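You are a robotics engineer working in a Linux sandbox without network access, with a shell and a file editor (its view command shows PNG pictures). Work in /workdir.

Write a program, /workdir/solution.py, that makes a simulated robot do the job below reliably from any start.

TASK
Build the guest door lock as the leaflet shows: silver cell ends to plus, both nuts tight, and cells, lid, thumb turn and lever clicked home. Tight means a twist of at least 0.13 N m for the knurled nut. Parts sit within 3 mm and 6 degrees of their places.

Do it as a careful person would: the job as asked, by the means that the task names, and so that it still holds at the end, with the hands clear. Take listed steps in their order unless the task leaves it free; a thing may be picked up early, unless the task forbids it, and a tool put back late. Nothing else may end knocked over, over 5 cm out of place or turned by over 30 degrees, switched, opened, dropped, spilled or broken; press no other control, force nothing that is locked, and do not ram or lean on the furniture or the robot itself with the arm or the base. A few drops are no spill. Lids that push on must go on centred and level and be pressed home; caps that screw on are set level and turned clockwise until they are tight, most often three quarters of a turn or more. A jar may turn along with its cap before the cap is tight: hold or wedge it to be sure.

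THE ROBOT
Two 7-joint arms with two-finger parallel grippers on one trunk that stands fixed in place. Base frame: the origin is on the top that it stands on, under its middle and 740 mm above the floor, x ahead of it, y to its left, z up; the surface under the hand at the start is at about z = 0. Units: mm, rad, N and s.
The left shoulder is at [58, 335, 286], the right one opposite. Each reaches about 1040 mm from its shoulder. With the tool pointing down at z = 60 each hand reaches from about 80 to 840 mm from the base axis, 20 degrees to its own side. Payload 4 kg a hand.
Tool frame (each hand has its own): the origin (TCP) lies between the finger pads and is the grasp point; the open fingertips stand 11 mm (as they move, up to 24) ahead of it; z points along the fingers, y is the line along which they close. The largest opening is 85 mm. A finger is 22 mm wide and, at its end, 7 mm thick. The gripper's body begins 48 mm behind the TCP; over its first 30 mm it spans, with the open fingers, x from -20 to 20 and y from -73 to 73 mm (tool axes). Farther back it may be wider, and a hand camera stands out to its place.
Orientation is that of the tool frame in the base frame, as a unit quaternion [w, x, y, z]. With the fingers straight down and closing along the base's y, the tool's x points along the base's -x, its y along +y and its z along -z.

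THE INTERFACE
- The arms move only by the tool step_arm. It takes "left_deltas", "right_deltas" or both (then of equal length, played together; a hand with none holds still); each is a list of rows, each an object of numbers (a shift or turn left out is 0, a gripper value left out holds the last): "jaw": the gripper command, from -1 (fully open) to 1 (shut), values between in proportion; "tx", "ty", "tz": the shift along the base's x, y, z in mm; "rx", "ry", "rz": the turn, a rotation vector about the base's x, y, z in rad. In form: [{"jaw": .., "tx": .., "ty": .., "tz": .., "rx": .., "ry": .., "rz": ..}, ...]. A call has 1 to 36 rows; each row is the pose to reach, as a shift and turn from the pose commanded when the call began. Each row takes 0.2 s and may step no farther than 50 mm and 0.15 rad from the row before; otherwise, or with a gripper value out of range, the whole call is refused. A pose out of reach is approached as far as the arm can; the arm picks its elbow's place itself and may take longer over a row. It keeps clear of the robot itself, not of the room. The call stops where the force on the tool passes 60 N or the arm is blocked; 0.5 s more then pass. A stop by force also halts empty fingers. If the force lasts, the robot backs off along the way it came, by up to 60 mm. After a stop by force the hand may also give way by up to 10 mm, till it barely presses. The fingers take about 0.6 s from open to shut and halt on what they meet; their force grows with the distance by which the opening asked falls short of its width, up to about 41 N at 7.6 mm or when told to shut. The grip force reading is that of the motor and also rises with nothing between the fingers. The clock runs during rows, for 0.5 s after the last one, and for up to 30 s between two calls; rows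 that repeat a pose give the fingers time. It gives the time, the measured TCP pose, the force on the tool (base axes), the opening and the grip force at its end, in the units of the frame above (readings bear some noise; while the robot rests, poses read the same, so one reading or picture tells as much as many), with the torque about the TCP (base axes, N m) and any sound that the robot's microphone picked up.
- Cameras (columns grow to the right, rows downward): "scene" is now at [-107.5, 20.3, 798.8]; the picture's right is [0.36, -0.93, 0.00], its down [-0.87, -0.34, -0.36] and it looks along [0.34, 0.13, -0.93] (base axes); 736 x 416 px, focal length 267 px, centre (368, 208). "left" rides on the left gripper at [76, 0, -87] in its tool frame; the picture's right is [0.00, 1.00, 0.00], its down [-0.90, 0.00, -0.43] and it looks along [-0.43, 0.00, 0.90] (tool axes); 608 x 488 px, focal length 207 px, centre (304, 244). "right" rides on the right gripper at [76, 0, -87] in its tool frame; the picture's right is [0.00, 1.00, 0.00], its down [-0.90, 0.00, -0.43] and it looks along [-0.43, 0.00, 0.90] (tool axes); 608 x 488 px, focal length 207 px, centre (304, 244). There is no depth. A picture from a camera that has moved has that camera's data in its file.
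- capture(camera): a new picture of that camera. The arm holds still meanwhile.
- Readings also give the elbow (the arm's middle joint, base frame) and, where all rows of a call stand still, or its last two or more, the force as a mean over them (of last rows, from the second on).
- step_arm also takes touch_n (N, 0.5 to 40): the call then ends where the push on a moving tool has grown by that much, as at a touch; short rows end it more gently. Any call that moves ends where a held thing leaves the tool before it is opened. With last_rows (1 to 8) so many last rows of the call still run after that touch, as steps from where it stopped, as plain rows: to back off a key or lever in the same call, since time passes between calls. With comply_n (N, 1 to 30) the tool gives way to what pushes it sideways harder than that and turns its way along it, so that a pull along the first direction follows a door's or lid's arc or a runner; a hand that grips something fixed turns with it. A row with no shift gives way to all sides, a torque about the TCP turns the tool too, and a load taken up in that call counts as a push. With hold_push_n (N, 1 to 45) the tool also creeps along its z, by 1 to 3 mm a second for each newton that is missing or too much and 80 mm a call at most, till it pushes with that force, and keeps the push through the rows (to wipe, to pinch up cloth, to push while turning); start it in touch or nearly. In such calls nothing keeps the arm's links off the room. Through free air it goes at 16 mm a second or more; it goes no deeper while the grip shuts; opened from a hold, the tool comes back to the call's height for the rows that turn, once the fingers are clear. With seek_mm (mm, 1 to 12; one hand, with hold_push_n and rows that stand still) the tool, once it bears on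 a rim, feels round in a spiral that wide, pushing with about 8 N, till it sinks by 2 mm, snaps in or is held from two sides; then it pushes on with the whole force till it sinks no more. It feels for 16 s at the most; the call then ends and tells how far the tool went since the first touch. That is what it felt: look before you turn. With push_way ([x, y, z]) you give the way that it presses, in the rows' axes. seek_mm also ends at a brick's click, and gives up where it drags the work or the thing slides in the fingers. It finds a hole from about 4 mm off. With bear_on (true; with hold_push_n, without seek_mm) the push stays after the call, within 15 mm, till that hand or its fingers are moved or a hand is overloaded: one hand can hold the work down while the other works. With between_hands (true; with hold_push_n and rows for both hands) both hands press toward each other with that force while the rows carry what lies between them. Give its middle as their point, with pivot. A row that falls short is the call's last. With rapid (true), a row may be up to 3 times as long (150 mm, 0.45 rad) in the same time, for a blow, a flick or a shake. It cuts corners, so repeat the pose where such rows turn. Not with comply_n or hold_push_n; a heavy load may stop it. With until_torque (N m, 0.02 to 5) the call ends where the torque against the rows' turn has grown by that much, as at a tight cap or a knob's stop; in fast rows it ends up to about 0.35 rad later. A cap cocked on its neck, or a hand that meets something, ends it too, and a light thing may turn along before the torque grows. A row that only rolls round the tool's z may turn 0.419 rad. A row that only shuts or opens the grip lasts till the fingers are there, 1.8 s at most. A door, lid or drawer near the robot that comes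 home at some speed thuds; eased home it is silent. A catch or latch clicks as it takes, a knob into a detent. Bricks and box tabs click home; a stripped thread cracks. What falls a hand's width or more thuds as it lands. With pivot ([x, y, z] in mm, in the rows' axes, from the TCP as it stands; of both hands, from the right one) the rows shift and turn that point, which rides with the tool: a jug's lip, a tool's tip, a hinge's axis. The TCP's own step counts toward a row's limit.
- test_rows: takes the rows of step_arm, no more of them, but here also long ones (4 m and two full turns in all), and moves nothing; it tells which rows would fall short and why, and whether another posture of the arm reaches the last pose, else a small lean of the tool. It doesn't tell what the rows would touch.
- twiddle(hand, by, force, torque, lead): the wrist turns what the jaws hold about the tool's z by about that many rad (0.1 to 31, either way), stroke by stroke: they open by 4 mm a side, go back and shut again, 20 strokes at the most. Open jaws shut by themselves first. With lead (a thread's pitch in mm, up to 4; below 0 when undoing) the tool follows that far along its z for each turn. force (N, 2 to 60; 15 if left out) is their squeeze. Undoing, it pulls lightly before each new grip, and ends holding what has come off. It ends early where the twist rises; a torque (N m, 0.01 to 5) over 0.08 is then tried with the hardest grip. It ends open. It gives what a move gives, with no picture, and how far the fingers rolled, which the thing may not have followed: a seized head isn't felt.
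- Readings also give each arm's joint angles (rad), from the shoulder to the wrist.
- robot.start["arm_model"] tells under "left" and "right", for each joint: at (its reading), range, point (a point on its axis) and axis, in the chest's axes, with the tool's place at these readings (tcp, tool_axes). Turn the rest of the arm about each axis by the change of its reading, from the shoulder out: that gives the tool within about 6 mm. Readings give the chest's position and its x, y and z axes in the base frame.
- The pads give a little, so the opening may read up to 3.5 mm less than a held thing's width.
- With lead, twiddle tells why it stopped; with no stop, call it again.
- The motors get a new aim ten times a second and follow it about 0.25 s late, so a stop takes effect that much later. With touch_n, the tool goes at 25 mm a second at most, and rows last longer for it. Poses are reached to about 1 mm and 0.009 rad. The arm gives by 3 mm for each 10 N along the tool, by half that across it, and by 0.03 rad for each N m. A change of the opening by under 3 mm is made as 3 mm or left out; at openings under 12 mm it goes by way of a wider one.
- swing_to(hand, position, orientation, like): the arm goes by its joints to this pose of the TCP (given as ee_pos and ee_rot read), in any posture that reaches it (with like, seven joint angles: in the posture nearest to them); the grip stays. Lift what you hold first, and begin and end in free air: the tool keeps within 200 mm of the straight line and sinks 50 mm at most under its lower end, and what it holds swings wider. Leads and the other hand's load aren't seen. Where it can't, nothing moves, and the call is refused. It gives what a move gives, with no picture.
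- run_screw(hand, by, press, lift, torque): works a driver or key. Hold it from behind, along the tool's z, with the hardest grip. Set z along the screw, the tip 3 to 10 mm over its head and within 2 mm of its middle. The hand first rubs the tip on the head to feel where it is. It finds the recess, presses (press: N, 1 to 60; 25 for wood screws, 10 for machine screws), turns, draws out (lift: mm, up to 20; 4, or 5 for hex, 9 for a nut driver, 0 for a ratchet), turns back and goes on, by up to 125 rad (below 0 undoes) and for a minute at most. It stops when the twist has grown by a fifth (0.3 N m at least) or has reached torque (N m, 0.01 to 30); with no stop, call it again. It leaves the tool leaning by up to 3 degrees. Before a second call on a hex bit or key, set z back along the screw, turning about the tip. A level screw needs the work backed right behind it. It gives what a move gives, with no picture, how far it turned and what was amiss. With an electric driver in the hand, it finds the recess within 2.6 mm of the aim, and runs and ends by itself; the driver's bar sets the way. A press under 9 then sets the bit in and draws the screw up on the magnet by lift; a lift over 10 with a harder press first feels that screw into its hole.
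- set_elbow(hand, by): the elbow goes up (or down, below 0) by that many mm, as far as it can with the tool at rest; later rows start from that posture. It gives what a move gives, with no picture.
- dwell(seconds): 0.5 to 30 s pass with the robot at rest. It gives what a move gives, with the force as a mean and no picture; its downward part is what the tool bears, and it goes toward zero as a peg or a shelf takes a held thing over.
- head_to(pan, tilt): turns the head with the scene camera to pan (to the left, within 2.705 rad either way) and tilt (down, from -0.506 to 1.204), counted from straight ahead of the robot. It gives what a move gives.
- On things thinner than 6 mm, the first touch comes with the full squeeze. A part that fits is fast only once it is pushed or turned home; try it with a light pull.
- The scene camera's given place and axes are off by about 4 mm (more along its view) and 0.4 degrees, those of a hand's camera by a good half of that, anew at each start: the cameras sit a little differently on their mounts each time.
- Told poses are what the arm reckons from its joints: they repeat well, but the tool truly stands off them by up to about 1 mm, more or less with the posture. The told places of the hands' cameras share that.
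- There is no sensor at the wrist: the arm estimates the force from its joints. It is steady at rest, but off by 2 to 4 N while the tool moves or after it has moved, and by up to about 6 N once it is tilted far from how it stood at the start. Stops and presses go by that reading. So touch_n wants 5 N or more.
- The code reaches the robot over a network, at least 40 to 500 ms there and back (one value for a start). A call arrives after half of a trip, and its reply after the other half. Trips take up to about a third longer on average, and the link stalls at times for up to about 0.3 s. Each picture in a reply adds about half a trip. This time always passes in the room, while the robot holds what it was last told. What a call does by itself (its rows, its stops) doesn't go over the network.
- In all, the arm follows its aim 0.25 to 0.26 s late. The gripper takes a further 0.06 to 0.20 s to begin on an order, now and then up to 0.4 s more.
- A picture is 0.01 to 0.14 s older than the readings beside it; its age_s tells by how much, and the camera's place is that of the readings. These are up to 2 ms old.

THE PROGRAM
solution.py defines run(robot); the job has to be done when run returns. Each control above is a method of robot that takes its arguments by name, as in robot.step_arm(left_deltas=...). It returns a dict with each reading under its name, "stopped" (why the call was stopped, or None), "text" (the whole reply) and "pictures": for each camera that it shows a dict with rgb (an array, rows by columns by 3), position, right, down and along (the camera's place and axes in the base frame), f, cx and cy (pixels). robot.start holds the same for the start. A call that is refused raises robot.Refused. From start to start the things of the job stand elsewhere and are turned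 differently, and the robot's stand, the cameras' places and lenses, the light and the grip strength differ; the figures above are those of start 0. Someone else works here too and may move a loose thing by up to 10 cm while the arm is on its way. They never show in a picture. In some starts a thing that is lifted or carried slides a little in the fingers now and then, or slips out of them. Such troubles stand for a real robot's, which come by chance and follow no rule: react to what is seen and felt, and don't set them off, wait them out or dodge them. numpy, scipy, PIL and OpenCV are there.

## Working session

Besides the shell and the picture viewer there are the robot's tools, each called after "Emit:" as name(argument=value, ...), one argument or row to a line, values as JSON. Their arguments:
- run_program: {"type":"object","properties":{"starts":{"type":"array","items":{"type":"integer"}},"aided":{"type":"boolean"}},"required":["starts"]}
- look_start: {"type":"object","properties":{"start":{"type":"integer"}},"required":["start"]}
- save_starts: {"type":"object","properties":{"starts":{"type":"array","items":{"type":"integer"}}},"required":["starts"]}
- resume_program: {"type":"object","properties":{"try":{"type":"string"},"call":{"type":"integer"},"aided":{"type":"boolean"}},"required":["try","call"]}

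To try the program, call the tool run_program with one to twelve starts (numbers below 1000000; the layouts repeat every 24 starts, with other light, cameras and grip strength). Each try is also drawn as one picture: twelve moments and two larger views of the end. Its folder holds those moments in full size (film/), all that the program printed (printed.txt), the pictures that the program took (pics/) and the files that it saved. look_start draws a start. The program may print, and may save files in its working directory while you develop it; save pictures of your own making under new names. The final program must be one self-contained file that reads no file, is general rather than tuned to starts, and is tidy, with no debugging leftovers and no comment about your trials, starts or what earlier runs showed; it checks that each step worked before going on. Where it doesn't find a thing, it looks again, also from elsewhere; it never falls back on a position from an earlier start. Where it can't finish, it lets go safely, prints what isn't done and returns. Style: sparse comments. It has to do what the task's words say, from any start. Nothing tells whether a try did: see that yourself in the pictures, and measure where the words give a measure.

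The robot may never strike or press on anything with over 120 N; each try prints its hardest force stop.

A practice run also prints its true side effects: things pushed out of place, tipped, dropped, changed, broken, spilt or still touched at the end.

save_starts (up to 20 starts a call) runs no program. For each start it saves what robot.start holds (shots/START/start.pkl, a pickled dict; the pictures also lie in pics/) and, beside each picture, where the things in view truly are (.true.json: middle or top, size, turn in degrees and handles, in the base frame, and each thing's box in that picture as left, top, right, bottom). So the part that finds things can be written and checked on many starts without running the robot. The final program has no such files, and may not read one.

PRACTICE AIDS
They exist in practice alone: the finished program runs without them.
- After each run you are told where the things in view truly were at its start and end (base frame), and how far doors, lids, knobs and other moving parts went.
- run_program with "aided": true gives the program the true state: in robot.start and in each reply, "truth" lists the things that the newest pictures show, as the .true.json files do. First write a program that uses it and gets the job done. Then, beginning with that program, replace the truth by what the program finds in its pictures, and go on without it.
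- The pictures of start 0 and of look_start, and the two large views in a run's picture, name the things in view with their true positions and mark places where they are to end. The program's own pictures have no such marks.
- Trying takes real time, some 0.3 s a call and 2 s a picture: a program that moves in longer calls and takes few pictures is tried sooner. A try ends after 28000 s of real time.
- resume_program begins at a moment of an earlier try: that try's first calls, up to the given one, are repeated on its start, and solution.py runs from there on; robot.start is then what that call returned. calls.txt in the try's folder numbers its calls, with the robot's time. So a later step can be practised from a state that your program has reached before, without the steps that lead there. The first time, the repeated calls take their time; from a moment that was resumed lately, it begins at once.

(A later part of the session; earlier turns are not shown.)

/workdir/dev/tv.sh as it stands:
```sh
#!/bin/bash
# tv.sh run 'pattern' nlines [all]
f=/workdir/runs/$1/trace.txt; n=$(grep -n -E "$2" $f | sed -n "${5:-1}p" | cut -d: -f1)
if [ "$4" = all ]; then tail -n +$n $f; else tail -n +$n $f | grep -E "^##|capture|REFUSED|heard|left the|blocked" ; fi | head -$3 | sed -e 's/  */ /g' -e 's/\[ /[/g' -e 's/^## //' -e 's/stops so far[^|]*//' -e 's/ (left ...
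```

Emit:
run_program(
  starts=[216,217,218,219,220,221,222,223,224,225,226,227],
  aided=true,
)

```text
start 216: the program ran to its end; ended at 1760 s after 596 calls; force stops 0; side effects: none; picture: runs/023_start216/film.png
truly, at the start (base frame, mm): spring cassette middle [413.0, 304.0, 7.0], turned 92.0 degrees; lock circuit board middle [112.0, 153.0, 7.0], turned 43.0 degrees; square spindle middle [477.0, 405.0, 41.0], turned -93.0 degrees; brass tailpiece middle [474.0, 355.0, 34.0], turned -93.0 degrees; cell holder middle [216.0, 415.0, 7.0], turned 88.0 degrees; lock cover middle [484.0, 9.0, 13.0], turned 59.0 degrees; lock cell middle [279.0, 596.0, 7.0], turned 92.0 degrees; lock cell middle [381.0, 404.0, 7.0], turned -149.0 degrees; lock cell middle [147.0, 290.0, 7.0], turned 30.0 degrees; lock cell middle [231.0, 278.0, 7.0], turned -139.0 degrees; knurled nut middle [596.0, -234.0, 7.0], turned 86.0 degrees; battery lid middle [308.0, -367.0, 13.0], turned -104.0 degrees; thumb turn middle [370.0, -205.0, 11.0], turned 7.0 degrees; door lever middle [115.0, -152.0, 11.0], turned -108.0 degrees; spindle block middle [474.0, 355.0, 13.0], turned -93.0 degrees; cell rest middle [340.0, 485.0, 5.0], turned -90.0 degrees
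truly, at the end (base frame, mm): lock circuit board middle [294.0, 69.0, 76.0], turned -90.0 degrees; square spindle middle [295.0, 152.0, 80.0], turned -90.0 degrees; brass tailpiece middle [295.0, 108.0, 73.0], turned -90.0 degrees; cell holder middle [295.0, -40.0, 72.0], turned -90.0 degrees; lock cover middle [295.0, 113.0, 74.0], turned -90.0 degrees; lock cell middle [307.0, -16.0, 76.0], turned -91.0 degrees; lock cell middle [284.0, -16.0, 76.0], turned -90.0 degrees; lock cell middle [284.0, -71.0, 76.0], turned -89.0 degrees; lock cell middle [307.0, -71.0, 76.0], turned -89.0 degrees; knurled nut middle [274.0, -149.0, 7.0], turned 15.0 degrees; knurled nut middle [295.0, 190.0, 94.0], turned 120.0 degrees; battery lid middle [308.0, -367.0, 13.0], turned -104.0 degrees; thumb turn middle [370.0, -205.0, 11.0], turned 7.0 degrees; door lever middle [115.0, -152.0, 11.0], turned -108.0 degrees; lever rest middle [495.0, -200.0, 20.0], turned 180.0 degrees
CAP reached
CAP reached
real 2700 s, cpu 284 s, 291 MB

start 217: the program ran to its end; ended at 1571 s after 513 calls; force stops 0; side effects: none; picture: runs/023_start217/film.png
truly, at the start (base frame, mm): spring cassette middle [523.0, 439.0, 7.0], turned 115.0 degrees; lock circuit board middle [365.0, 254.0, 7.0], turned -96.0 degrees; square spindle middle [499.0, 260.0, 41.0], turned -70.0 degrees; brass tailpiece middle [516.0, 213.0, 34.0], turned -70.0 degrees; cell holder middle [244.0, 294.0, 7.0], turned 29.0 degrees; lock cover middle [385.0, -369.0, 13.0], turned 69.0 degrees; lock cell middle [148.0, 446.0, 7.0], turned 13.0 degrees; lock cell middle [335.0, 475.0, 7.0], turned -3.0 degrees; lock cell middle [322.0, 152.0, 7.0], turned 18.0 degrees; lock cell middle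 [366.0, 331.0, 7.0], turned 101.0 degrees; knurled nut middle [133.0, -299.0, 7.0], turned 158.0 degrees; knurled nut middle [358.0, -540.0, 7.0], turned 118.0 degrees; battery lid middle [258.0, -543.0, 13.0], turned 111.0 degrees; thumb turn middle [421.0, -187.0, 11.0], turned 164.0 degrees; door lever middle [497.0, 37.0, 11.0], turned 71.0 degrees; cell rest middle [333.0, 433.0, 5.0], turned -109.0 degrees
truly, at the end (base frame, mm): lock cover middle [295.0, 13.0, 74.0], turned -90.0 degrees; knurled nut middle [295.0, -66.0, 94.0], turned 62.0 degrees; knurled nut middle [295.0, 90.0, 94.0], turned 123.0 degrees; battery lid middle [295.0, -142.0, 74.0], turned -90.0 degrees; thumb turn middle [295.0, 8.0, 98.0], turned -90.0 degrees; door lever middle [347.0, 51.0, 109.0], turned -90.0 degrees; spindle block middle [516.0, 213.0, 13.0], turned -70.0 degrees; leaflet middle [696.0, -81.0, 133.0], turned -89.0 degrees; cell rest middle [333.0, 433.0, 5.0], turned -109.0 degrees; lever rest middle [495.0, -300.0, 20.0], turned 180.0 degrees
CAP reached
CAP reached
real 2701 s, cpu 237 s, 291 MB

start 218: the program ran to its end; ended at 1554 s after 536 calls; force stops 0; side effects: none; picture: runs/023_start218/film.png
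truly, at the start (base frame, mm): spring cassette middle [101.0, 26.0, 7.0], turned 34.0 degrees; lock circuit board middle [422.0, -364.0, 7.0], turned 130.0 degrees; square spindle middle [475.0, -25.0, 41.0], turned -73.0 degrees; brass tailpiece middle [490.0, -72.0, 34.0], turned -73.0 degrees; cell holder middle [250.0, -129.0, 7.0], turned 4.0 degrees; lock cover middle [359.0, -614.0, 13.0], turned -10.0 degrees; lock cell middle [518.0, 77.0, 7.0], turned -29.0 degrees; lock cell middle [479.0, -271.0, 7.0], turned 60.0 degrees; lock cell middle [387.0, -45.0, 7.0], turned -69.0 degrees; lock cell middle [466.0, 142.0, 7.0], turned -60.0 degrees; knurled nut middle [578.0, -660.0, 7.0], turned 123.0 degrees; knurled nut middle [263.0, -702.0, 7.0], turned 75.0 degrees; battery lid middle [221.0, -834.0, 13.0], turned 142.0 degrees; thumb turn middle [434.0, -719.0, 11.0], turned 86.0 degrees; door lever middle [121.0, -537.0, 11.0], turned -73.0 degrees; spindle block middle [490.0, -72.0, 13.0], turned -73.0 degrees
truly, at the end (base frame, mm): lock cover middle [294.0, -286.0, 74.0], turned -90.0 degrees; knurled nut middle [295.0, -366.0, 94.0], turned 120.0 degrees; knurled nut middle [295.0, -210.0, 94.0], turned 140.0 degrees; battery lid middle [295.0, -442.0, 74.0], turned -90.0 degrees; thumb turn middle [295.0, -292.0, 98.0], turned 90.0 degrees; door lever middle [346.0, -249.0, 110.0], turned -91.0 degrees
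The lock is built.
real 2533 s, cpu 144 s, 290 MB

start 219: the program ran to its end; ended at 1634 s after 528 calls; force stops 0; side effects: none; picture: runs/023_start219/film.png
truly, at the start (base frame, mm): spring cassette middle [240.0, 318.0, 7.0], turned -74.0 degrees; lock circuit board middle [483.0, 406.0, 7.0], turned 127.0 degrees; square spindle middle [492.0, 289.0, 41.0], turned -83.0 degrees; brass tailpiece middle [499.0, 239.0, 34.0], turned -83.0 degrees; cell holder middle [180.0, 50.0, 7.0], turned -55.0 degrees; lock cover middle [492.0, -5.0, 13.0], turned 85.0 degrees; lock cell middle [359.0, 177.0, 7.0], turned 162.0 degrees; lock cell middle [227.0, 448.0, 7.0], turned -34.0 degrees; lock cell middle [293.0, 210.0, 7.0], turned -121.0 degrees; lock cell middle [423.0, 204.0, 7.0], turned -79.0 degrees; knurled nut middle [430.0, -553.0, 7.0], turned 45.0 degrees; knurled nut middle [168.0, -491.0, 7.0], turned 66.0 degrees; battery lid middle [118.0, -173.0, 13.0], turned 116.0 degrees; thumb turn middle [384.0, -497.0, 11.0], turned -145.0 degrees; door lever middle [412.0, -292.0, 18.0], turned 107.0 degrees; cell rest middle [340.0, 385.0, 5.0], turned -90.0 degrees
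truly, at the end (base frame, mm): lock cover middle [295.0, 13.0, 74.0], turned -90.0 degrees; knurled nut middle [295.0, 90.0, 94.0], turned 115.0 degrees; knurled nut middle [295.0, -66.0, 94.0], turned 73.0 degrees; battery lid middle [295.0, -142.0, 74.0], turned -90.0 degrees; thumb turn middle [295.0, 8.0, 98.0], turned -90.0 degrees; door lever middle [346.0, 52.0, 110.0], turned -90.0 degrees
The lock is built.
real 2591 s, cpu 229 s, 291 MB

start 220: the program ran to its end; ended at 1657 s after 487 calls; force stops 0; side effects: none; picture: runs/023_start220/film.png
truly, at the start (base frame, mm): spring cassette middle [366.0, 36.0, 7.0], turned 160.0 degrees; lock circuit board middle [234.0, 216.0, 7.0], turned -11.0 degrees; square spindle middle [416.0, 288.0, 41.0], turned -88.0 degrees; brass tailpiece middle [418.0, 238.0, 34.0], turned -88.0 degrees; cell holder middle [251.0, 308.0, 7.0], turned 178.0 degrees; lock cover middle [310.0, -232.0, 13.0], turned 0.0 degrees; lock cell middle [505.0, 471.0, 7.0], turned 67.0 degrees; lock cell middle [340.0, 250.0, 7.0], turned 87.0 degrees; lock cell middle [155.0, 392.0, 7.0], turned -142.0 degrees; lock cell middle [233.0, 482.0, 16.0], turned 52.0 degrees; knurled nut middle [359.0, -287.0, 7.0], turned -101.0 degrees; knurled nut middle [184.0, -408.0, 7.0], turned 83.0 degrees; battery lid middle [264.0, -369.0, 13.0], turned -114.0 degrees; thumb turn middle [320.0, -484.0, 11.0], turned -37.0 degrees; door lever middle [457.0, -298.0, 18.0], turned -170.0 degrees; leaflet middle [615.0, 72.0, 133.0], turned -103.0 degrees
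truly, at the end (base frame, mm): lock cover middle [245.0, 63.0, 74.0], turned -90.0 degrees; knurled nut middle [245.0, 140.0, 94.0], turned -58.0 degrees; knurled nut middle [245.0, -16.0, 94.0], turned -28.0 degrees; battery lid middle [245.0, -92.0, 74.0], turned -90.0 degrees; thumb turn middle [389.0, -389.0, 11.0], turned -37.0 degrees; door lever middle [457.0, -298.0, 18.0], turned -170.0 degrees; lever rest middle [474.0, -251.0, 20.0], turned 169.0 degrees; ring binder middle [610.0, -620.0, 159.0], turned -86.0 degrees
CAP reached
CAP reached
real 2705 s, cpu 199 s, 288 MB

start 221: the program ran to its end; ended at 1629 s after 517 calls; force stops 0; side effects: gl lid is still touched; picture: runs/023_start221/film.png
truly, at the start (base frame, mm): spring cassette middle [312.0, 87.0, 7.0], turned -97.0 degrees; lock circuit board middle [399.0, -124.0, 7.0], turned 106.0 degrees; square spindle middle [401.0, 188.0, 41.0], turned -84.0 degrees; brass tailpiece middle [407.0, 139.0, 34.0], turned -84.0 degrees; cell holder middle [53.0, 176.0, 7.0], turned -85.0 degrees; lock cover middle [299.0, -471.0, 13.0], turned 0.0 degrees; lock cell middle [303.0, 221.0, 16.0], turned 132.0 degrees; lock cell middle [473.0, 295.0, 7.0], turned 165.0 degrees; lock cell middle [166.0, 222.0, 7.0], turned 9.0 degrees; lock cell middle [381.0, 321.0, 7.0], turned -70.0 degrees; knurled nut middle [552.0, -526.0, 7.0], turned 116.0 degrees; knurled nut middle [357.0, -339.0, 7.0], turned 47.0 degrees; battery lid middle [227.0, -598.0, 13.0], turned -5.0 degrees; thumb turn middle [415.0, -602.0, 11.0], turned 111.0 degrees; door lever middle [470.0, -237.0, 11.0], turned -58.0 degrees; leaflet middle [641.0, -166.0, 133.0], turned -89.0 degrees
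truly, at the end (base frame, mm): spring cassette middle [245.0, -98.0, 72.0], turned -90.0 degrees; lock circuit board middle [245.0, -180.0, 76.0], turned -89.0 degrees; square spindle middle [245.0, -98.0, 80.0], turned 180.0 degrees; brass tailpiece middle [245.0, -142.0, 73.0], turned -90.0 degrees; cell holder middle [245.0, -290.0, 72.0], turned -90.0 degrees; lock cover middle [245.0, -136.0, 74.0], turned -90.0 degrees; lock cell middle [257.0, -321.0, 76.0], turned -89.0 degrees; lock cell middle [234.0, -266.0, 76.0], turned -91.0 degrees; lock cell middle [234.0, -321.0, 76.0], turned -90.0 degrees; lock cell middle [257.0, -266.0, 76.0], turned -90.0 degrees; knurled nut middle [245.0, -60.0, 94.0], turned 179.0 degrees; knurled nut middle [245.0, -216.0, 94.0], turned 60.0 degrees; battery lid middle [245.0, -292.0, 75.0], turned -90.0 degrees; door lever middle [470.0, -237.0, 11.0], turned -58.0 degrees; lever rest middle [445.0, -450.0, 20.0], turned 180.0 degrees; leaflet middle [641.0, -166.0, 133.0], turned -89.0 degrees
CAP reached
CAP reached
real 2701 s, cpu 239 s, 284 MB

start 222: the program ran to its end; ended at 1826 s after 697 calls; force stops 0; side effects: none; picture: runs/023_start222/film.png
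truly, at the start (base frame, mm): spring cassette middle [483.0, 171.0, 7.0], turned 175.0 degrees; lock circuit board middle [206.0, 188.0, 7.0], turned -110.0 degrees; square spindle middle [529.0, 101.0, 41.0], turned -86.0 degrees; brass tailpiece middle [533.0, 51.0, 34.0], turned -86.0 degrees; cell holder middle [421.0, -187.0, 7.0], turned -14.0 degrees; lock cover middle [292.0, -473.0, 13.0], turned 5.0 degrees; lock cell middle [323.0, -42.0, 7.0], turned -21.0 degrees; lock cell middle [345.0, 195.0, 7.0], turned -11.0 degrees; lock cell middle [333.0, 59.0, 7.0], turned 48.0 degrees; lock cell middle [119.0, 103.0, 7.0], turned -121.0 degrees; knurled nut middle [552.0, -570.0, 7.0], turned 179.0 degrees; knurled nut middle [392.0, -730.0, 7.0], turned 86.0 degrees; battery lid middle [192.0, -704.0, 13.0], turned 29.0 degrees; door lever middle [519.0, -426.0, 16.0], turned -54.0 degrees; lever rest middle [505.0, -447.0, 20.0], turned -155.0 degrees; spindle block middle [533.0, 51.0, 13.0], turned -86.0 degrees
truly, at the end (base frame, mm): spring cassette middle [295.0, -148.0, 72.0], turned -180.0 degrees; lock circuit board middle [295.0, -230.0, 76.0], turned -91.0 degrees; square spindle middle [295.0, -148.0, 80.0], turned -90.0 degrees; brass tailpiece middle [295.0, -192.0, 73.0], turned -90.0 degrees; cell holder middle [295.0, -340.0, 72.0], turned -90.0 degrees; lock cover middle [292.0, -473.0, 13.0], turned 5.0 degrees; lock cell middle [323.0, -42.0, 7.0], turned -21.0 degrees; lock cell middle [307.0, -316.0, 76.0], turned -88.0 degrees; lock cell middle [333.0, 59.0, 7.0], turned 48.0 degrees; lock cell middle [284.0, -316.0, 76.0], turned -90.0 degrees; knurled nut middle [392.0, -730.0, 7.0], turned 86.0 degrees; battery lid middle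 [192.0, -704.0, 13.0], turned 29.0 degrees; thumb turn middle [103.0, -463.0, 11.0], turned 6.0 degrees; door lever middle [519.0, -426.0, 16.0], turned -54.0 degrees; cell rest middle [282.0, 77.0, 5.0], turned -65.0 degrees; spindle block middle [532.0, 51.0, 13.0], turned -86.0 degrees
CAP reached
CAP reached
real 2702 s, cpu 294 s, 291 MB

start 223: the program ran to its end; ended at 1670 s after 509 calls; force stops 0; side effects: none; picture: runs/023_start223/film.png
truly, at the start (base frame, mm): spring cassette middle [238.0, 256.0, 7.0], turned -148.0 degrees; lock circuit board middle [437.0, 79.0, 7.0], turned 108.0 degrees; square spindle middle [408.0, 252.0, 41.0], turned -76.0 degrees; brass tailpiece middle [420.0, 203.0, 34.0], turned -76.0 degrees; cell holder middle [272.0, 152.0, 7.0], turned 52.0 degrees; lock cover middle [297.0, -342.0, 13.0], turned -6.0 degrees; lock cell middle [307.0, 269.0, 7.0], turned -83.0 degrees; lock cell middle [112.0, 121.0, 7.0], turned 169.0 degrees; lock cell middle [311.0, 420.0, 7.0], turned -117.0 degrees; lock cell middle [238.0, 425.0, 7.0], turned 135.0 degrees; knurled nut middle [559.0, -538.0, 7.0], turned 38.0 degrees; knurled nut middle [23.0, -141.0, 7.0], turned -174.0 degrees; battery lid middle [287.0, -471.0, 13.0], turned 16.0 degrees; door lever middle [352.0, -86.0, 11.0], turned -118.0 degrees; leaflet middle [638.0, -86.0, 133.0], turned -94.0 degrees; cell rest middle [290.0, 335.0, 5.0], turned -90.0 degrees
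truly, at the end (base frame, mm): lock cover middle [245.0, -36.0, 74.0], turned -90.0 degrees; knurled nut middle [245.0, 40.0, 94.0], turned 108.0 degrees; knurled nut middle [245.0, -116.0, 94.0], turned 171.0 degrees; battery lid middle [245.0, -192.0, 74.0], turned -90.0 degrees; thumb turn middle [245.0, -42.0, 98.0], turned 90.0 degrees; door lever middle [296.0, 2.0, 110.0], turned -90.0 degrees
The lock is built.
real 2641 s, cpu 192 s, 277 MB

start 224: the program ran to its end; ended at 813 s after 302 calls; force stops 0; side effects: none; picture: runs/023_start224/film.png
truly, at the start (base frame, mm): spring cassette middle [407.0, -234.0, 7.0], turned 34.0 degrees; lock circuit board middle [443.0, -96.0, 7.0], turned 102.0 degrees; square spindle middle [318.0, 65.0, 41.0], turned -96.0 degrees; brass tailpiece middle [313.0, 15.0, 34.0], turned -96.0 degrees; cell holder middle [199.0, 60.0, 7.0], turned 11.0 degrees; lock cover middle [268.0, -524.0, 13.0], turned -3.0 degrees; lock cell middle [70.0, -160.0, 7.0], turned 101.0 degrees; lock cell middle [337.0, 241.0, 7.0], turned 154.0 degrees; lock cell middle [445.0, 128.0, 7.0], turned 47.0 degrees; lock cell middle [170.0, 230.0, 7.0], turned -84.0 degrees; knurled nut middle [37.0, -425.0, 7.0], turned 174.0 degrees; knurled nut middle [402.0, -451.0, 7.0], turned 85.0 degrees; battery lid middle [62.0, -659.0, 13.0], turned -117.0 degrees; thumb turn middle [161.0, -763.0, 11.0], turned 127.0 degrees; door lever middle [389.0, -733.0, 11.0], turned 146.0 degrees; leaflet middle [603.0, -154.0, 133.0], turned -83.0 degrees
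truly, at the end (base frame, mm): spring cassette middle [245.0, -198.0, 72.0], turned 90.0 degrees; lock circuit board middle [244.0, -279.0, 76.0], turned -90.0 degrees; square spindle middle [245.0, -198.0, 80.0], turned 180.0 degrees; brass tailpiece middle [245.0, -242.0, 73.0], turned -90.0 degrees; cell holder middle [245.0, -390.0, 72.0], turned -90.0 degrees; lock cover middle [268.0, -524.0, 13.0], turned -3.0 degrees; lock cell middle [188.0, -23.0, 7.0], turned -135.0 degrees; lock cell middle [256.0, -421.0, 76.0], turned -90.0 degrees; lock cell middle [256.0, -366.0, 76.0], turned -90.0 degrees; lock cell middle [233.0, -366.0, 76.0], turned -91.0 degrees; knurled nut middle [37.0, -425.0, 7.0], turned 174.0 degrees; knurled nut middle [402.0, -451.0, 7.0], turned 85.0 degrees; battery lid middle [62.0, -659.0, 13.0], turned -117.0 degrees; thumb turn middle [161.0, -763.0, 11.0], turned 127.0 degrees; door lever middle [389.0, -733.0, 11.0], turned 146.0 degrees; spindle block middle [313.0, 15.0, 13.0], turned -95.0 degrees
CAP reached
CAP reached
real 2812 s, cpu 1313 s, 291 MB

start 225: the program ran to its end; ended at 1868 s after 715 calls; force stops 0; side effects: none; picture: runs/023_start225/film.png
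truly, at the start (base frame, mm): spring cassette middle [291.0, 102.0, 7.0], turned -91.0 degrees; lock circuit board middle [363.0, 106.0, 7.0], turned -89.0 degrees; square spindle middle [445.0, 203.0, 41.0], turned -92.0 degrees; brass tailpiece middle [443.0, 153.0, 34.0], turned -92.0 degrees; cell holder middle [163.0, 208.0, 7.0], turned -131.0 degrees; lock cover middle [299.0, -449.0, 13.0], turned 8.0 degrees; lock cell middle [355.0, 174.0, 7.0], turned -64.0 degrees; lock cell middle [513.0, 364.0, 7.0], turned 111.0 degrees; lock cell middle [461.0, 309.0, 7.0], turned 72.0 degrees; lock cell middle [552.0, 317.0, 7.0], turned 86.0 degrees; knurled nut middle [250.0, -534.0, 7.0], turned 75.0 degrees; battery lid middle [111.0, -173.0, 13.0], turned -89.0 degrees; thumb turn middle [479.0, -654.0, 11.0], turned 41.0 degrees; door lever middle [424.0, -103.0, 11.0], turned -115.0 degrees; cell rest middle [340.0, 285.0, 5.0], turned -90.0 degrees; spindle block middle [443.0, 153.0, 13.0], turned -92.0 degrees
truly, at the end (base frame, mm): square spindle middle [295.0, -48.0, 80.0], turned 180.0 degrees; brass tailpiece middle [295.0, -92.0, 73.0], turned -90.0 degrees; cell holder middle [295.0, -240.0, 72.0], turned -90.0 degrees; lock cover middle [295.0, -87.0, 74.0], turned -90.0 degrees; lock cell middle [307.0, -216.0, 76.0], turned -90.0 degrees; lock cell middle [307.0, -271.0, 76.0], turned -90.0 degrees; lock cell middle [284.0, -271.0, 76.0], turned -90.0 degrees; lock cell middle [284.0, -216.0, 76.0], turned -90.0 degrees; knurled nut middle [295.0, -10.0, 94.0], turned 144.0 degrees; battery lid middle [111.0, -173.0, 13.0], turned -89.0 degrees; thumb turn middle [479.0, -654.0, 11.0], turned 41.0 degrees; door lever middle [424.0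, -103.0, 11.0], turned -115.0 degrees; spindle block middle [442.0, 153.0, 13.0], turned -92.0 degrees; leaflet middle [669.0, -24.0, 133.0], turned -98.0 degrees; cell rest middle [340.0, 285.0, 5.0], turned -90.0 degrees; lever rest middle [495.0, -400.0, 20.0], turned -180.0 degrees
CAP reached
CAP reached
real 2700 s, cpu 180 s, 291 MB

start 226: the program ran to its end; ended at 1493 s after 499 calls; force stops 0; side effects: none; picture: runs/023_start226/film.png
truly, at the start (base frame, mm): spring cassette middle [541.0, -222.0, 7.0], turned -151.0 degrees; lock circuit board middle [488.0, -329.0, 7.0], turned 44.0 degrees; square spindle middle [454.0, 4.0, 41.0], turned -80.0 degrees; cell holder middle [347.0, -31.0, 7.0], turned 24.0 degrees; lock cover middle [401.0, -650.0, 13.0], turned -119.0 degrees; lock cell middle [170.0, -103.0, 7.0], turned -2.0 degrees; lock cell middle [394.0, -132.0, 7.0], turned -62.0 degrees; lock cell middle [510.0, 90.0, 7.0], turned 1.0 degrees; lock cell middle [95.0, 88.0, 7.0], turned 20.0 degrees; knurled nut middle [283.0, -651.0, 7.0], turned -109.0 degrees; knurled nut middle [422.0, -498.0, 7.0], turned -44.0 degrees; battery lid middle [144.0, -584.0, 13.0], turned -50.0 degrees; thumb turn middle [280.0, -837.0, 11.0], turned 9.0 degrees; door lever middle [588.0, -609.0, 17.0], turned -43.0 degrees; lever rest middle [558.0, -558.0, 20.0], turned -161.0 degrees; spindle block middle [463.0, -45.0, 13.0], turned -80.0 degrees
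truly, at the end (base frame, mm): lock cover middle [295.0, -286.0, 74.0], turned -90.0 degrees; knurled nut middle [295.0, -210.0, 94.0], turned -47.0 degrees; knurled nut middle [295.0, -366.0, 94.0], turned -76.0 degrees; battery lid middle [295.0, -442.0, 74.0], turned -90.0 degrees; thumb turn middle [295.0, -292.0, 98.0], turned 90.0 degrees; door lever middle [346.0, -249.0, 110.0], turned -91.0 degrees
The lock is built.
real 2399 s, cpu 136 s, 290 MB

start 227: the program ran to its end; ended at 1321 s after 442 calls; force stops 0; side effects: none; picture: runs/023_start227/film.png
truly, at the start (base frame, mm): spring cassette middle [296.0, 24.0, 7.0], turned 135.0 degrees; lock circuit board middle [499.0, -158.0, 7.0], turned -52.0 degrees; square spindle middle [485.0, 93.0, 41.0], turned -95.0 degrees; brass tailpiece middle [481.0, 43.0, 34.0], turned -95.0 degrees; cell holder middle [520.0, 266.0, 7.0], turned -72.0 degrees; lock cover middle [288.0, -500.0, 13.0], turned -22.0 degrees; lock cell middle [278.0, 141.0, 16.0], turned -164.0 degrees; lock cell middle [398.0, 71.0, 7.0], turned -38.0 degrees; lock cell middle [154.0, -63.0, 7.0], turned -86.0 degrees; lock cell middle [408.0, -178.0, 7.0], turned -18.0 degrees; knurled nut middle [260.0, -753.0, 7.0], turned 128.0 degrees; knurled nut middle [428.0, -722.0, 7.0], turned 0.0 degrees; battery lid middle [101.0, -620.0, 13.0], turned -162.0 degrees; thumb turn middle [461.0, -652.0, 11.0], turned 45.0 degrees; door lever middle [316.0, -646.0, 11.0], turned -91.0 degrees; lever rest middle [495.0, -500.0, 20.0], turned 180.0 degrees
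truly, at the end (base frame, mm): lock cover middle [295.0, -186.0, 74.0], turned -90.0 degrees; knurled nut middle [295.0, -110.0, 94.0], turned -133.0 degrees; knurled nut middle [295.0, -266.0, 94.0], turned 40.0 degrees; battery lid middle [295.0, -342.0, 74.0], turned -90.0 degrees; thumb turn middle [295.0, -192.0, 98.0], turned 90.0 degrees; door lever middle [346.0, -148.0, 110.0], turned -90.0 degrees
The lock is built.
real 2126 s, cpu 114 s, 291 MB
```

```bash
cd /workdir; for s in 216 217 218 219 220 221 222 223 224 225 226 227; do echo "== $s"; grep '^##' runs/023_start$s/trace.txt | grep -E '^## (cassette|board|spindle|tailpiece|holder|cell|cover|nut|lid|thumb turn|lever): |missing|detour|handover|again|gone|look all' | sed 's/^## //; s/  */ /g' | cut -c1-150; done
```

```text
== 216
missing [] weak [('nut', 0.71)]
plan cell detour right 9.8 lean 0.26 0.26 28 [160.19 297.18 28.03] [437.5 108.77 28.96] TRUE[0.4 0.8 0.6] yaw30.0 tilt0 z[0.0, 14.0]
nut: it is not where it was
nut: it is not where it was
nut: it is not where it was
nut: it is not where it was
nut: it is not where it was
nut: it is not where it was
nut: it is not where it was
nut: it is not where it was
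nut: it is not where it was
nut: it is not where it was
nut: it is not where it was
nut: it is not where it was
nut: it is not where it was
== 217
missing [] weak []
plan cell detour left 7.4 lean 0.52 0.26 28 [155.14 447.39 28.08] [162.5 7.57 36.23] TRUE[ 174.4 -293.7 0.3] yaw18.0 tilt0 z[0.0, 14.0]
plan cell detour left 12.5 lean 0.26 0.26 65.5 [321.04 155.93 23.92] [438.96 126.76 24.5 ] TRUE[0.8 0.7 0.2] yaw18.0 tilt0 z[0.0, 14.0]
plan nut detour left 11.5 lean 0.52 0.26 31.6 [ 141.42 -299.52 29.04] [319.23 205.77 32.82] TRUE[-0.4 0.5 0.3] yaw158.0 tilt0 z[0.0, 14.0]
plan lever handover right 6.6 lean 0.03 0.26 26.5 [494.73 79.79 27.91] [318.26 51.06 142.32] TRUE[-0.2 -0.3 -0.3] yaw71.0 tilt90 z[-4.0, 26.0]
== 218
missing [] weak []
nut: it slipped out
plan lever handover right 7.3 lean 0.29 0.00 26.5 [ 147.2 -571.1 28.35] [ 322.94 -249.01 142.81] TRUE[ 0.8 0.3 -0.4] yaw-73.0 tilt90 z[-4.0, 26.0]
lever: it slipped out
plan lever handover right 10.9 lean 0.00 0.26 33.6 [ 161.18 -596.4 26.21] [ 318.4 -249. 142.21] TRUE[ 0.3 -0.2 0.5] yaw17.0 tilt179 z[-1.0, 46.0]
lever: it slipped out
== 219
missing [] weak []
plan cell detour left 7.2 lean 0.00 0.00 64 [359.32 176.45 23.25] [356.04 228.96 23.9 ] TRUE[-0.3 0.6 0.3] yaw162.0 tilt0 z[0.0, 14.0]
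plan nut detour right 5.7 lean 0.26 0.26 31.6 [ 170.35 -496.14 27.8 ] [ 223.56 -571.44 28.58] TRUE[127.5 581.3 87.4] yaw115.0 tilt0 z[87.0, 101.0]
plan lever detour right 17.3 lean 0.79 0.52 39.6 [ 412.99 -241.16 27.05] [ 447.28 -515.29 28.23] TRUE[-1.6 -0.1 6.5] yaw107.0 tilt88 z[-1.0, 36.0]
plan lever detour right 17.7 lean 0.83 0.52 39.6 [ 411.84 -239.29 26.8 ] [ 350.13 -509.47 28.23] TRUE[ 7.6 -2.2 5.6] yaw107.0 tilt88 z[-1.0, 36.0]
plan lever handover right 6.9 lean 0.03 0.26 26.5 [ 436.18 -561.72 27.94] [318.24 51.19 141.73] TRUE[-0.4 0.2 -0.4] yaw-57.0 tilt90 z[-4.0, 26.0]
== 220
missing [] weak []
cassette: it slipped out
plan cell detour left 9.8 lean 0.52 0.26 28 [162.58 397.6 27.88] [402.5 -28.59 36.23] TRUE[-1.5 -0.8 0.5] yaw-142.0 tilt0 z[0.0, 14.0]
plan nut detour right 8.5 lean 0.52 0.26 31.6 [ 188.37 -408.3 27.92] [ 388.36 -416.64 30.7 ] TRUE[ 60.6 548.3 87.3] yaw-58.0 tilt0 z[87.0, 101.0]
thumb turn: it slipped out
== 221
missing [] weak []
board: it slipped out
plan holder detour right 6.2 lean 0.00 0.00 58 [ 54.16 172.99 27.16] [293.89 76.11 27.71] TRUE[-0.9 0.5 0.3] yaw-85.0 tilt0 z[0.0, 14.0]
cell: it slipped out
plan cell detour right 6.5 lean 0.00 0.00 28 [164.58 220.75 28.33] [431.04 -31.04 28.97] TRUE[1.4 1.2 0.3] yaw9.0 tilt0 z[0.0, 14.0]
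 again
== 222
missing [] weak []
 again
 again
cell: it does not go in
 again
 again
cell: it does not go in
 again
 again
cell: it does not go in
 again
 again
cell: it does not go in
 again
 again
cell: it does not go in
 again
 again
cell: it does not go in
 again
 again
cell: it does not go in
 again
 again
cell: it does not go in
 again
 again
cell: it does not go in
 again
 again
cell: it does not go in
 again
 again
cell: it does not go in
 again
 again
cell: it does not go in
 again
== 223
missing [] weak []
plan cell detour left 9.9 lean 0.26 0.26 28 [251.35 411.44 28.32] [462.5 -79.65 28.96] TRUE[-2.1 2.5 0.3] yaw135.0 tilt0 z[0.0, 14.0]
lid: it slipped out
plan lever detour right 36.8 lean 0.23 0.26 26.5 [369.81 -84.4 28.52] [448.16 35.97 30.08] TRUE[ 1.2 -0.3 -0.2] yaw-118.0 tilt90 z[-4.0, 26.0]
plan lever handover left 7.0 lean 0.03 0.26 26.5 [498.18 35.97 28.04] [268.53 0.92 141.97] TRUE[ 0.2 0.2 -0.5] yaw0.0 tilt90 z[-4.0, 27.0]
lever: it slipped out
plan lever handover left 6.6 lean 0.03 0.26 26.5 [367.45 -48.91 28.33] [268.53 0.92 141.97] TRUE[-0.3 -0.6 -0.8] yaw-167.0 tilt90 z[-4.0, 27.0]
== 224
missing [] weak []
plan cell detour left 19.5 lean 0.00 0.00 28 [ 70.88 -160.8 28.11] [188.96 -21.04 28.97] TRUE[-0.9 0.8 0.5] yaw101.0 tilt0 z[0.0, 14.0]
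plan cell detour left 17.9 lean 0.00 0.00 28 [188.96 -21.04 28.47] [188.96 -21.04 28.97] TRUE[-1. -2. 0.1] yaw-135.0 tilt0 z[0.0, 14.0]
plan cell detour left 17.9 lean 0.00 0.00 28 [188.96 -21.04 28.47] [188.96 -21.04 28.97] TRUE[-2. -1. 0.1] yaw-135.0 tilt0 z[0.0, 14.0]
plan cell detour left 17.9 lean 0.00 0.00 28 [188.96 -21.04 28.47] [188.96 -21.04 28.97] TRUE[-1. -2. 0.1] yaw-135.0 tilt0 z[0.0, 14.0]
plan cell detour left 17.9 lean 0.00 0.00 28 [188.96 -21.04 28.47] [188.96 -21.04 28.97] TRUE[-1. -2. 0.1] yaw-135.0 tilt0 z[0.0, 14.0]
== 225
missing [] weak []
board: it slipped out
cell: it slipped out
cell: it slipped out
cell: it slipped out
plan nut detour right 13.0 lean 0.79 0.26 31.6 [ 45.01 -430.91 27.08] [ 152.86 -607.14 33.56] TRUE[250. 410.6 87.5] yaw144.0 tilt0 z[87.0, 101.0]
nut: it is not where it was
look all over nut
look all over nut
look all over nut
nut: the nut is not to be found
look all over nut
look all over nut
look all over nut
nut: the nut is not to be found
look all over nut
look all over nut
look all over nut
== 226
missing [] weak []
board: the fingers missed it
nut: it slipped out
plan lever handover right 7.5 lean 0.09 0.26 26.5 [ 625.46 -630.86 30.8 ] [ 318.58 -249.24 142.14] TRUE[0.5 1. 0.7] yaw-43.0 tilt91 z[-1.0, 35.0]
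== 227
missing [] weak []
plan lever handover right 10.8 lean 0.03 0.00 26.5 [ 330. -692.44 27.71] [ 323.12 -148.68 142.97] TRUE[ 1.2 -0.3 -0.3] yaw-91.0 tilt90 z[-4.0, 26.0]
```

```bash
cd /workdir; echo 216; dev/tv.sh 023_start216 'plan nut' 45 "" 2; echo; echo 225;  dev/tv.sh 023_start225 'plan nut detour' 30
```

```text
216
plan nut direct right 4.4 lean 0.00 0.00 31.6 [274.58 -157.25 27.08] [299. 27.81 113.25] TRUE[20.4 340.2 87.3] yaw120.0 tilt0 z[87.0, 101.0]
 right #60
confirm nut 0.19 [-0.08 0.29 0.02] [6.21 -0.21 -0. -0. ] [0.42] TRUE[-0.4 7.5 0.3] yaw15.0 tilt0 z[0.0, 14.0]
nut: it is not where it was
look near [274.38 -156.46 6.68]
 right #61
 right #62
found nut [273.56 -149.51 6.66] up [0. -0. 1.] [0.56 0.5 0.02] TRUE[0.4 0.5 0.3] yaw15.0 tilt0 z[0.0, 14.0]
 right #63
 right #64
closer nut [273.99 -149.75 6.68] up [-0. -0. 1.] [0.59 0.57 0.02] TRUE[0. 0.8 0.3] yaw15.0 tilt0 z[0.0, 14.0]
plan nut direct right 4.3 lean 0.00 0.00 31.6 [274.01 -153.75 30.08] [297.5 30.41 116.25] TRUE[0. 0.8 0.3] yaw15.0 tilt0 z[0.0, 14.0]
 right #65
confirm nut -0.35 [-0.4 0.06 0.01] [7.14 -8.6 -0. -0.21] [0.0, -0.08] TRUE[29.6 346.9 87.3] yaw120.0 tilt0 z[87.0, 101.0]
nut: it is not where it was
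look near [265.42 -156.93 6.68]
 right #66
 right #67
found nut [273.89 -149.68 6.65] up [-0. -0. 1.] [0.59 0.47 0.02] TRUE[0.1 0.7 0.3] yaw15.0 tilt0 z[0.0, 14.0]
 right #68
 right #69
closer nut [274.05 -150.01 6.74] up [-0. -0. 1.] [0.62 0.56 0.02] TRUE[-0.1 1. 0.3] yaw15.0 tilt0 z[0.0, 14.0]
plan nut direct right 4.3 lean 0.00 0.00 31.6 [274.08 -154.01 30.14] [297.5 30.41 116.25] TRUE[-0.1 1. 0.3] yaw15.0 tilt0 z[0.0, 14.0]
 right #70
confirm nut -0.4 [-0.44 0.05 0.01] [7.74 -8.81 0. -0.21] [0.0, 0.0] TRUE[29.7 347.8 87.3] yaw120.0 tilt0 z[87.0, 101.0]
nut: it is not where it was
look near [265.29 -157.81 6.74]
 right #71
 right #72
found nut [273.76 -150.04 6.64] up [-0. -0. 1.] [0.61 0.5 0.02] TRUE[0.2 1. 0.4] yaw15.0 tilt0 z[0.0, 14.0]
 right #73
 right #74
closer nut [273.81 -149.99 6.66] up [-0. -0. 1.] [0.62 0.6 0.02] TRUE[0.2 1. 0.3] yaw15.0 tilt0 z[0.0, 14.0]
plan nut direct right 4.3 lean 0.00 0.00 31.6 [273.77 -153.99 30.07] [297.5 30.41 116.25] TRUE[0.2 1. 0.3] yaw15.0 tilt0 z[0.0, 14.0]
 right #75
confirm nut -0.46 [-0.49 0.05 0.01] [8.65 -5.8 -0. -0.17] [-0.06, -0.08] TRUE[27.1 348.6 87.3] yaw120.0 tilt0 z[87.0, 101.0]
nut: it is not where it was
look near [267.92 -158.57 6.66]
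 right #76
 right #77
found nut [274.2 -149.97 6.66] up [-0. -0. 1.] [0.6 0.51 0.02] TRUE[-0.2 1. 0.3] yaw15.0 tilt0 z[0.0, 14.0]
 right #78
 right #79
closer nut [273.9 -149.89 6.71] up [-0. -0. 1.] [0.6 0.57 0.02] TRUE[0.1 0.9 0.3] yaw15.0 tilt0 z[0.0, 14.0]
plan nut direct right 4.3 lean 0.00 0.00 31.6 [273.9 -153.89 30.11] [297.5 30.41 116.25] TRUE[0.1 0.9 0.3] yaw15.0 tilt0 z[0.0, 14.0]

225
plan nut detour right 13.0 lean 0.79 0.26 31.6 [45.01 -430.91 27.08] [152.86 -607.14 33.56] TRUE[250. 410.6 87.5] yaw144.0 tilt0 z[87.0, 101.0]
 right #79
confirm nut 0.19 [-0.23 0.48 0.06] [-0.43 0.47 0.01 0. ] [0.34, -0.08] TRUE[0.5 -1. 0.4] yaw45.0 tilt0 z[0.0, 14.0]
nut: it is not where it was
look near [44.53 -421.05 6.56]
look all over nut
 right #80
 right #81
 right #82
 right #83
 left #84
 left #85
 left #86
 left #87
look near [45.46 -422. 6.65]
look all over nut
 left #88
 left #89
 left #90
 left #91
 left #92
 right #93
 right #94
 right #95
 right #96
 right #97
look near [45.46 -422. 6.65]
look all over nut
 right #98
 right #99
```

```bash
cd /workdir; echo 222; dev/tv.sh 023_start222 'plan cell' 60 ""
```

```text
222
plan cell direct right 1.2 lean 0.00 0.00 28 [344.21 195.37 28.47] [306.01 -315.41 103.08] TRUE[0.8 -0.4 0.1] yaw-11.0 tilt0 z[0.0, 14.0]
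 right #38
confirm cell 1.3 [0.87 0.52 0.1 ] [-0.03 0.4 -0.03 0.01] [1.3] TRUE[0.7 -0.8 0.2] yaw-11.0 tilt0 z[0.0, 14.0]
at [-0.09 -0.11 -0.66 0. 0. -0. ]
 right #39
in hand [0.03 -0.05 -0.28 0. 0.02 -0.03] [0.62, 0.62] TRUE[-0. -0.9 0.8] yaw-90.0 tilt1 z[93.0, 108.0]
cell [1.13 0.29 11.75]
again
 right #40
in hand [0.19 0.08 -0.34 -0. -0.03 -0.21] [0.62, 0.62] TRUE[-0.2 -0.6 0.4] yaw-90.0 tilt1 z[93.0, 107.0]
cell [0.6 0.09 11.97]
again
cell: it does not go in
look near [462.49 -270.44 6.86]
 right #41
 right #42
found cell [462.56 -270.45 6.8 ] up [0. -0. 1.] [0.92 0.7 0.03] TRUE[0.4 -1.5 0.2] yaw-90.0 tilt0 z[0.0, 14.0]
 right #43
 right #44
closer cell [462.57 -270.68 6.77] up [0. -0. 1.] [0.92 0.7 0.02] TRUE[0.4 -1.3 0.2] yaw-90.0 tilt0 z[0.0, 14.0]
plan cell direct right 1.2 lean 0.00 0.00 28 [462.57 -270.68 28.37] [306.01 -315.41 103.08] TRUE[0.4 -1.3 0.2] yaw-90.0 tilt0 z[0.0, 14.0]
 right #45
confirm cell 1.58 [0.91 0.67 0. ] [0.12 0. -0.02 0. ] [1.58] TRUE[0.4 -1.2 0.3] yaw-90.0 tilt0 z[0.0, 14.0]
at [0.4 0.43 0.05 0. -0. 0. ]
 right #46
in hand [-0.35 -0.14 0.42 0.01 0.14 -0.19] [0.6, 0.62] TRUE[0.4 -1.3 0.4] yaw-90.0 tilt2 z[93.0, 107.0]
cell [0.79 -0.14 11.28]
again
 right #47
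in hand [-0.21 -0.06 0.22 0.01 0.09 0.04] [0.59, 0.61] TRUE[-0.1 -1.2 1.2] yaw-90.0 tilt2 z[94.0, 108.0]
cell [-0.03 -0.06 10.89]
again
cell: it does not go in
look near [462.49 -270.44 6.86]
 right #48
 right #49
found cell [462.59 -269.64 7. ] up [-0. -0. 1.] [0.9 0.64 0.02] TRUE[0.4 -1.4 0. ] yaw-90.0 tilt0 z[0.0, 14.0]
 right #50
 right #51
closer cell [462.75 -269.57 7.07] up [0. -0. 1.] [0.94 0.66 0.02] TRUE[0.3 -1.4 -0.1] yaw-90.0 tilt0 z[0.0, 14.0]
plan cell direct right 3.1 lean 0.00 0.00 28 [462.76 -255.57 28.67] [306.02 -301.41 103.08] TRUE[0.3 -1.4 -0.1] yaw-90.0 tilt0 z[0.0, 14.0]
 right #52
confirm cell 1.56 [0.91 0.66 0.01] [-0.12 -0.37 -0.04 -0.01] [1.57] TRUE[0.6 -1.5 -0. ] yaw-90.0 tilt0 z[0.0, 14.0]
at [0.05 -0.16 -0.27 -0. 0. -0.01]
 right #53
in hand [-0.32 0.04 0.14 -0. 0.17 -0.01] [0.63, 0.63] TRUE[0.1 -1.7 0.8] yaw-90.0 tilt1 z[94.0, 108.0]
cell [0.85 -0.08 10.03]
again
 right #54
in hand [-0.47 -0.07 -0.26 0.01 -0.07 0.04] [0.67, 0.67] TRUE[-0.1 -1. 0.3] yaw-90.0 tilt2 z[94.0, 109.0]
cell [1. -0.25 10.5 ]
again
cell: it does not go in
look near [462.5 -270.44 6.86]
 right #55
 right #56
found cell [463.05 -269.87 6.97] up [0. -0. 1.] [0.93 0.65 0.03] TRUE[-0. -1.1 0. ] yaw-90.0 tilt0 z[0.0, 14.0]
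 right #57
 right #58
closer cell [462.87 -269.77 7. ] up [0. -0. 1.] [0.94 0.67 0.02] TRUE[0.1 -1.2 -0. ] yaw-90.0 tilt0 z[0.0, 14.0]
```

```bash
cd /workdir; grep -n "  cell \[" runs/023_start*/trace.txt | sed 's/runs.023_start//; s/trace.txt:[0-9]*:##//; s/  */ /g' | awk -F/ '{a[$1]=a[$1] $2} END{for(k in a) print k, a[k]}' | sort | cut -c1-600; grep -h "seated" runs/023_start222/trace.txt | cut -c1-200; dev/tv.sh 023_start222 'plan holder' 30 all | cut -c1-170
```

```text
216  cell [0.46 0.08 6.59] cell [0.07 0.58 6.13] cell [0.16 0.9 6.96] cell [-0.18 1.02 7.29]
217  cell [0.9 0.4 6.59] cell [0.47 0.66 7.01] cell [0.33 0.72 6. ] cell [0.1 0.86 6.42]
218  cell [-0.48 0.1 6.75] cell [-0.63 -0.1 6.36] cell [-0. 0.28 5.84] cell [-0.08 0.17 6.39]
219  cell [0.74 0.34 6.87] cell [0.43 0.52 6.52] cell [0.35 0.42 6.77] cell [-0.46 0.48 6.73]
220  cell [0.13 0.2 7.19] cell [0.23 0.12 6.74] cell [-0.1 -0.45 6.46] cell [-0.31 0.6 5.92]
221  cell [0.24 0.36 7. ] cell [-0.67 1.04 6.22] cell [-0.12 -0.38 7.32] cell [0.02 0.17 6.56]
222  cell [ 1.13 0.29 11.75] cell [ 0.6 0.09 11.97] cell [ 0.79 -0.14 11.28] cell [-0.03 -0.06 10.89] cell [ 0.85 -0.08 10.03] cell [ 1. -0.25 10.5 ] cell [ 0.23 0.33 10.07] cell [0.23 0.4 9.98] cell [ 1.15 0.03 11.68] cell [ 0.37 -0.1 12. ] cell [ 0.47 -0.11 11.89] cell [ 0.04 -0.11 11.65] cell [ 0.52 0.04 11.76] cell [-0.16 -0.28 11.34] cell [ 0.03 -0.15 11.6 ] cell [-0.21 -0.69 12.12] cell [ 0.29 0.08 11.34] cell [-0.28 -0.12 11.19] cell [ 0.53 0.19 11.47] cell [ 0.82 -0.09 10.97] cell [ 0.31 -1.63 11.23] cell [ 0.33 -1.34 11.35] cell [ 0.21 -1.62 10.33] cell [-0.1 -0.98 10.14] cell [ 0.12 
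223  cell [0.46 0.41 6.31] cell [0.38 0.47 6.29] cell [0.73 0.42 6.59] cell [-0.14 -0.25 7.08]
224  cell [0.49 0.31 7.29] cell [0.18 0.68 6.79] cell [0.84 0.29 6.91]
225  cell [0.18 0.24 6.44] cell [0.38 0.51 6.13] cell [-0.06 0.4 7.23] cell [-0.12 -0.05 6.61]
226  cell [-0.31 0.61 6.58] cell [-0.61 0.03 6.91] cell [-0.47 0.74 6.33] cell [-0.04 0.26 6.11]
227  cell [0.28 0.74 6.44] cell [0.45 0.73 6.23] cell [-0.44 0.6 6.98] cell [-0.56 -0.62 7.07]
##   seated [0.17 0.33 1.72 1.93 2.02 0.07] support 0.68 TRUE[-0.1  0.6  0.7] yaw-180.0 tilt0 z[65.0, 79.0]
##   seated [-0.15 -0.35 -0.2   0.18  0.44 -0.55] support 0.81 TRUE[-0.  -0.4  1.4] yaw-91.0 tilt0 z[69.0, 82.0]
##   seated [-0.18 -0.45  0.05 -0.41 -0.32  0.03] support 0.50 TRUE[-0.1  0.6  0.7] yaw-90.0 tilt0 z[45.0, 115.0]
##   seated [ 0.3  -0.52 -0.13 -2.27  0.22 -1.55] support 0.64 TRUE[-0.1  0.6  0.7] yaw-90.0 tilt0 z[45.0, 101.0]
##   seated [ 0.16  0.13  0.15 -0.06 -0.76  0.25] support 0.33 TRUE[-6.   7.1  3.9] yaw-91.0 tilt0 z[68.0, 82.0]
##   seated [-0.97  0.09  6.91  0.    2.35 -0.67] support 0.75 TRUE[-0.  -0.6  7.9] yaw-90.0 tilt2 z[75.0, 90.0]
##   seated [-1.02 -0.03  6.5   0.    1.24  0.32] support 0.77 TRUE[-0.  -0.6  6.9] yaw-90.0 tilt2 z[74.0, 89.0]
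plan holder direct right 2.4 lean 0.00 0.00 58 [423.81 -187.46 26.07] [295. -342.61 91.49] TRUE[-0.4 -0.2 1.3] yaw-14.0 tilt0 z[0.0, 14.0]
144 t328.9 step_ r p[295.2, -262.3, 210.3] F[0.6, -0.9, 0.3] w85.2 g0.1 ey-337.9 
145 t335.3 swing r p[424.4, -187.7, 210.2] F[2.2, -3.0, 1.1] w85.2 g0.0 ey-287.9 
146 t337.1 step_ r p[422.8, -187.5, 91.0] F[2.3, -1.6, 2.9] w85.2 g0.2 ey-258.8 
 right #33
confirm holder 1.49 [0.97 0.68 0.15] [-0.62 -0.56 0.37 0. ] [1.49, -0.04] TRUE[0.4 0.4 1. ] yaw-14.0 tilt0 z[0.0, 14.0]
148 t343.9 step_ r p[422.8, -187.6, 91.2] F[1.3, -1.2, 2.3] w58.0 g0.0 ey-262.9 
149 t347.3 step_ r {'touch_n': 9} p[422.8, -188.6, 26.5] F[2.5, -0.2, 1.3] w58.0 g0.1 ey-249.0 
at [0.06 0.26 -0.06 0.01 -0. 0. ]
150 t349.0 step_ r p[422.9, -188.6, 26.6] F[3.2, -0.7, 0.1] w44.5 g31.0 ey-249.9 
151 t352.6 step_ r p[373.2, -280.4, 135.0] F[2.3, 1.3, -0.9] w44.5 g30.5 ey-317.9 
152 t357.3 swing r p[372.8, -280.4, 134.8] F[0.4, 0.8, -0.2] w44.5 g30.5 ey-315.1 
153 t360.2 step_ r p[294.8, -343.1, 109.9] F[2.6, -3.7, 1.4] w44.5 g30.9 ey-335.1 
 right #34
in hand [-0.17 0.04 2.38 0.28 15.12 0.29] [0.26, 0.42] TRUE[0.1 0.3 4. ] yaw-90.0 tilt12 z[71.0, 109.0]
155 t364.1 step_ r p[296.0, -347.1, 111.7] F[1.3, -1.3, 0.4] w44.5 g31.2 ey-397.9 
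 right #35
in hand [0.26 0.06 -0.53 -0.15 -0.68 -0.05] [0.43, 0.44] TRUE[0.2 -0.1 3.3] yaw-90.0 tilt4 z[82.0, 103.0]
157 t367.6 step_ r p[294.7, -347.5, 101.0] F[2.3, -0.6, 3.0] w44.5 g30.9 ey-403.0 
158 t368.5 step_ r p[295.7, -347.6, 101.3] F[1.9, -0.2, 2.9] w44.5 g30.6 ey-401.0 
159 t369.4 step_ r p[294.6, -346.6, 101.0] F[3.1, -0.7, 2.2] w44.5 g30.6 ey-403.1 
160 t371.1 step_ r {'touch_n': 7} p[294.8, -346.9, 93.4] F[1.4, -1.3, 2.0] w44.5 g31.0 ey-407.9 row 5: TOUCH
161 t387.1 step_ r {'hold_push_n': 10, 'seek_mm': 4, 'push_way': [0, 0, -1]} p[289.2, -340.8, 93.9] F[2.0, 1.5, 12.4] w44.5 g30.9 ey-396.9 the right tool went since the f
162 t388.5 step_ r {'touch_n': 12} p[289.2, -341.2, 94.0] F[1.2, -2.1, 3.4] w44.5 g30.9 ey-396.2 row 3: TOUCH
heights [0.19 0.79] [-5.96 5.87] [1.2 -2.1 3.4]
163 t390.2 step_ r p[288.2, -339.8, 93.9] F[0.2, -1.3, 2.1] w49.1 g0.1 ey-398.0 
164 t391.9 step_ r p[288.7, -340.7, 118.7] F[0.9, -1.1, -0.3] w49.1 g0.0 ey-381.0 
165 t393.1 step_ r p[288.5, -339.9, 146.0] F[0.8, -1.2, 2.4] w49.1 g0.1 ey-363.9 
166 t394.8 step_ r p[288.6, -340.8, 145.8] F[1.2, -1.4, 3.0] w85.2 g0.1 ey-364.9 
 right #36
```

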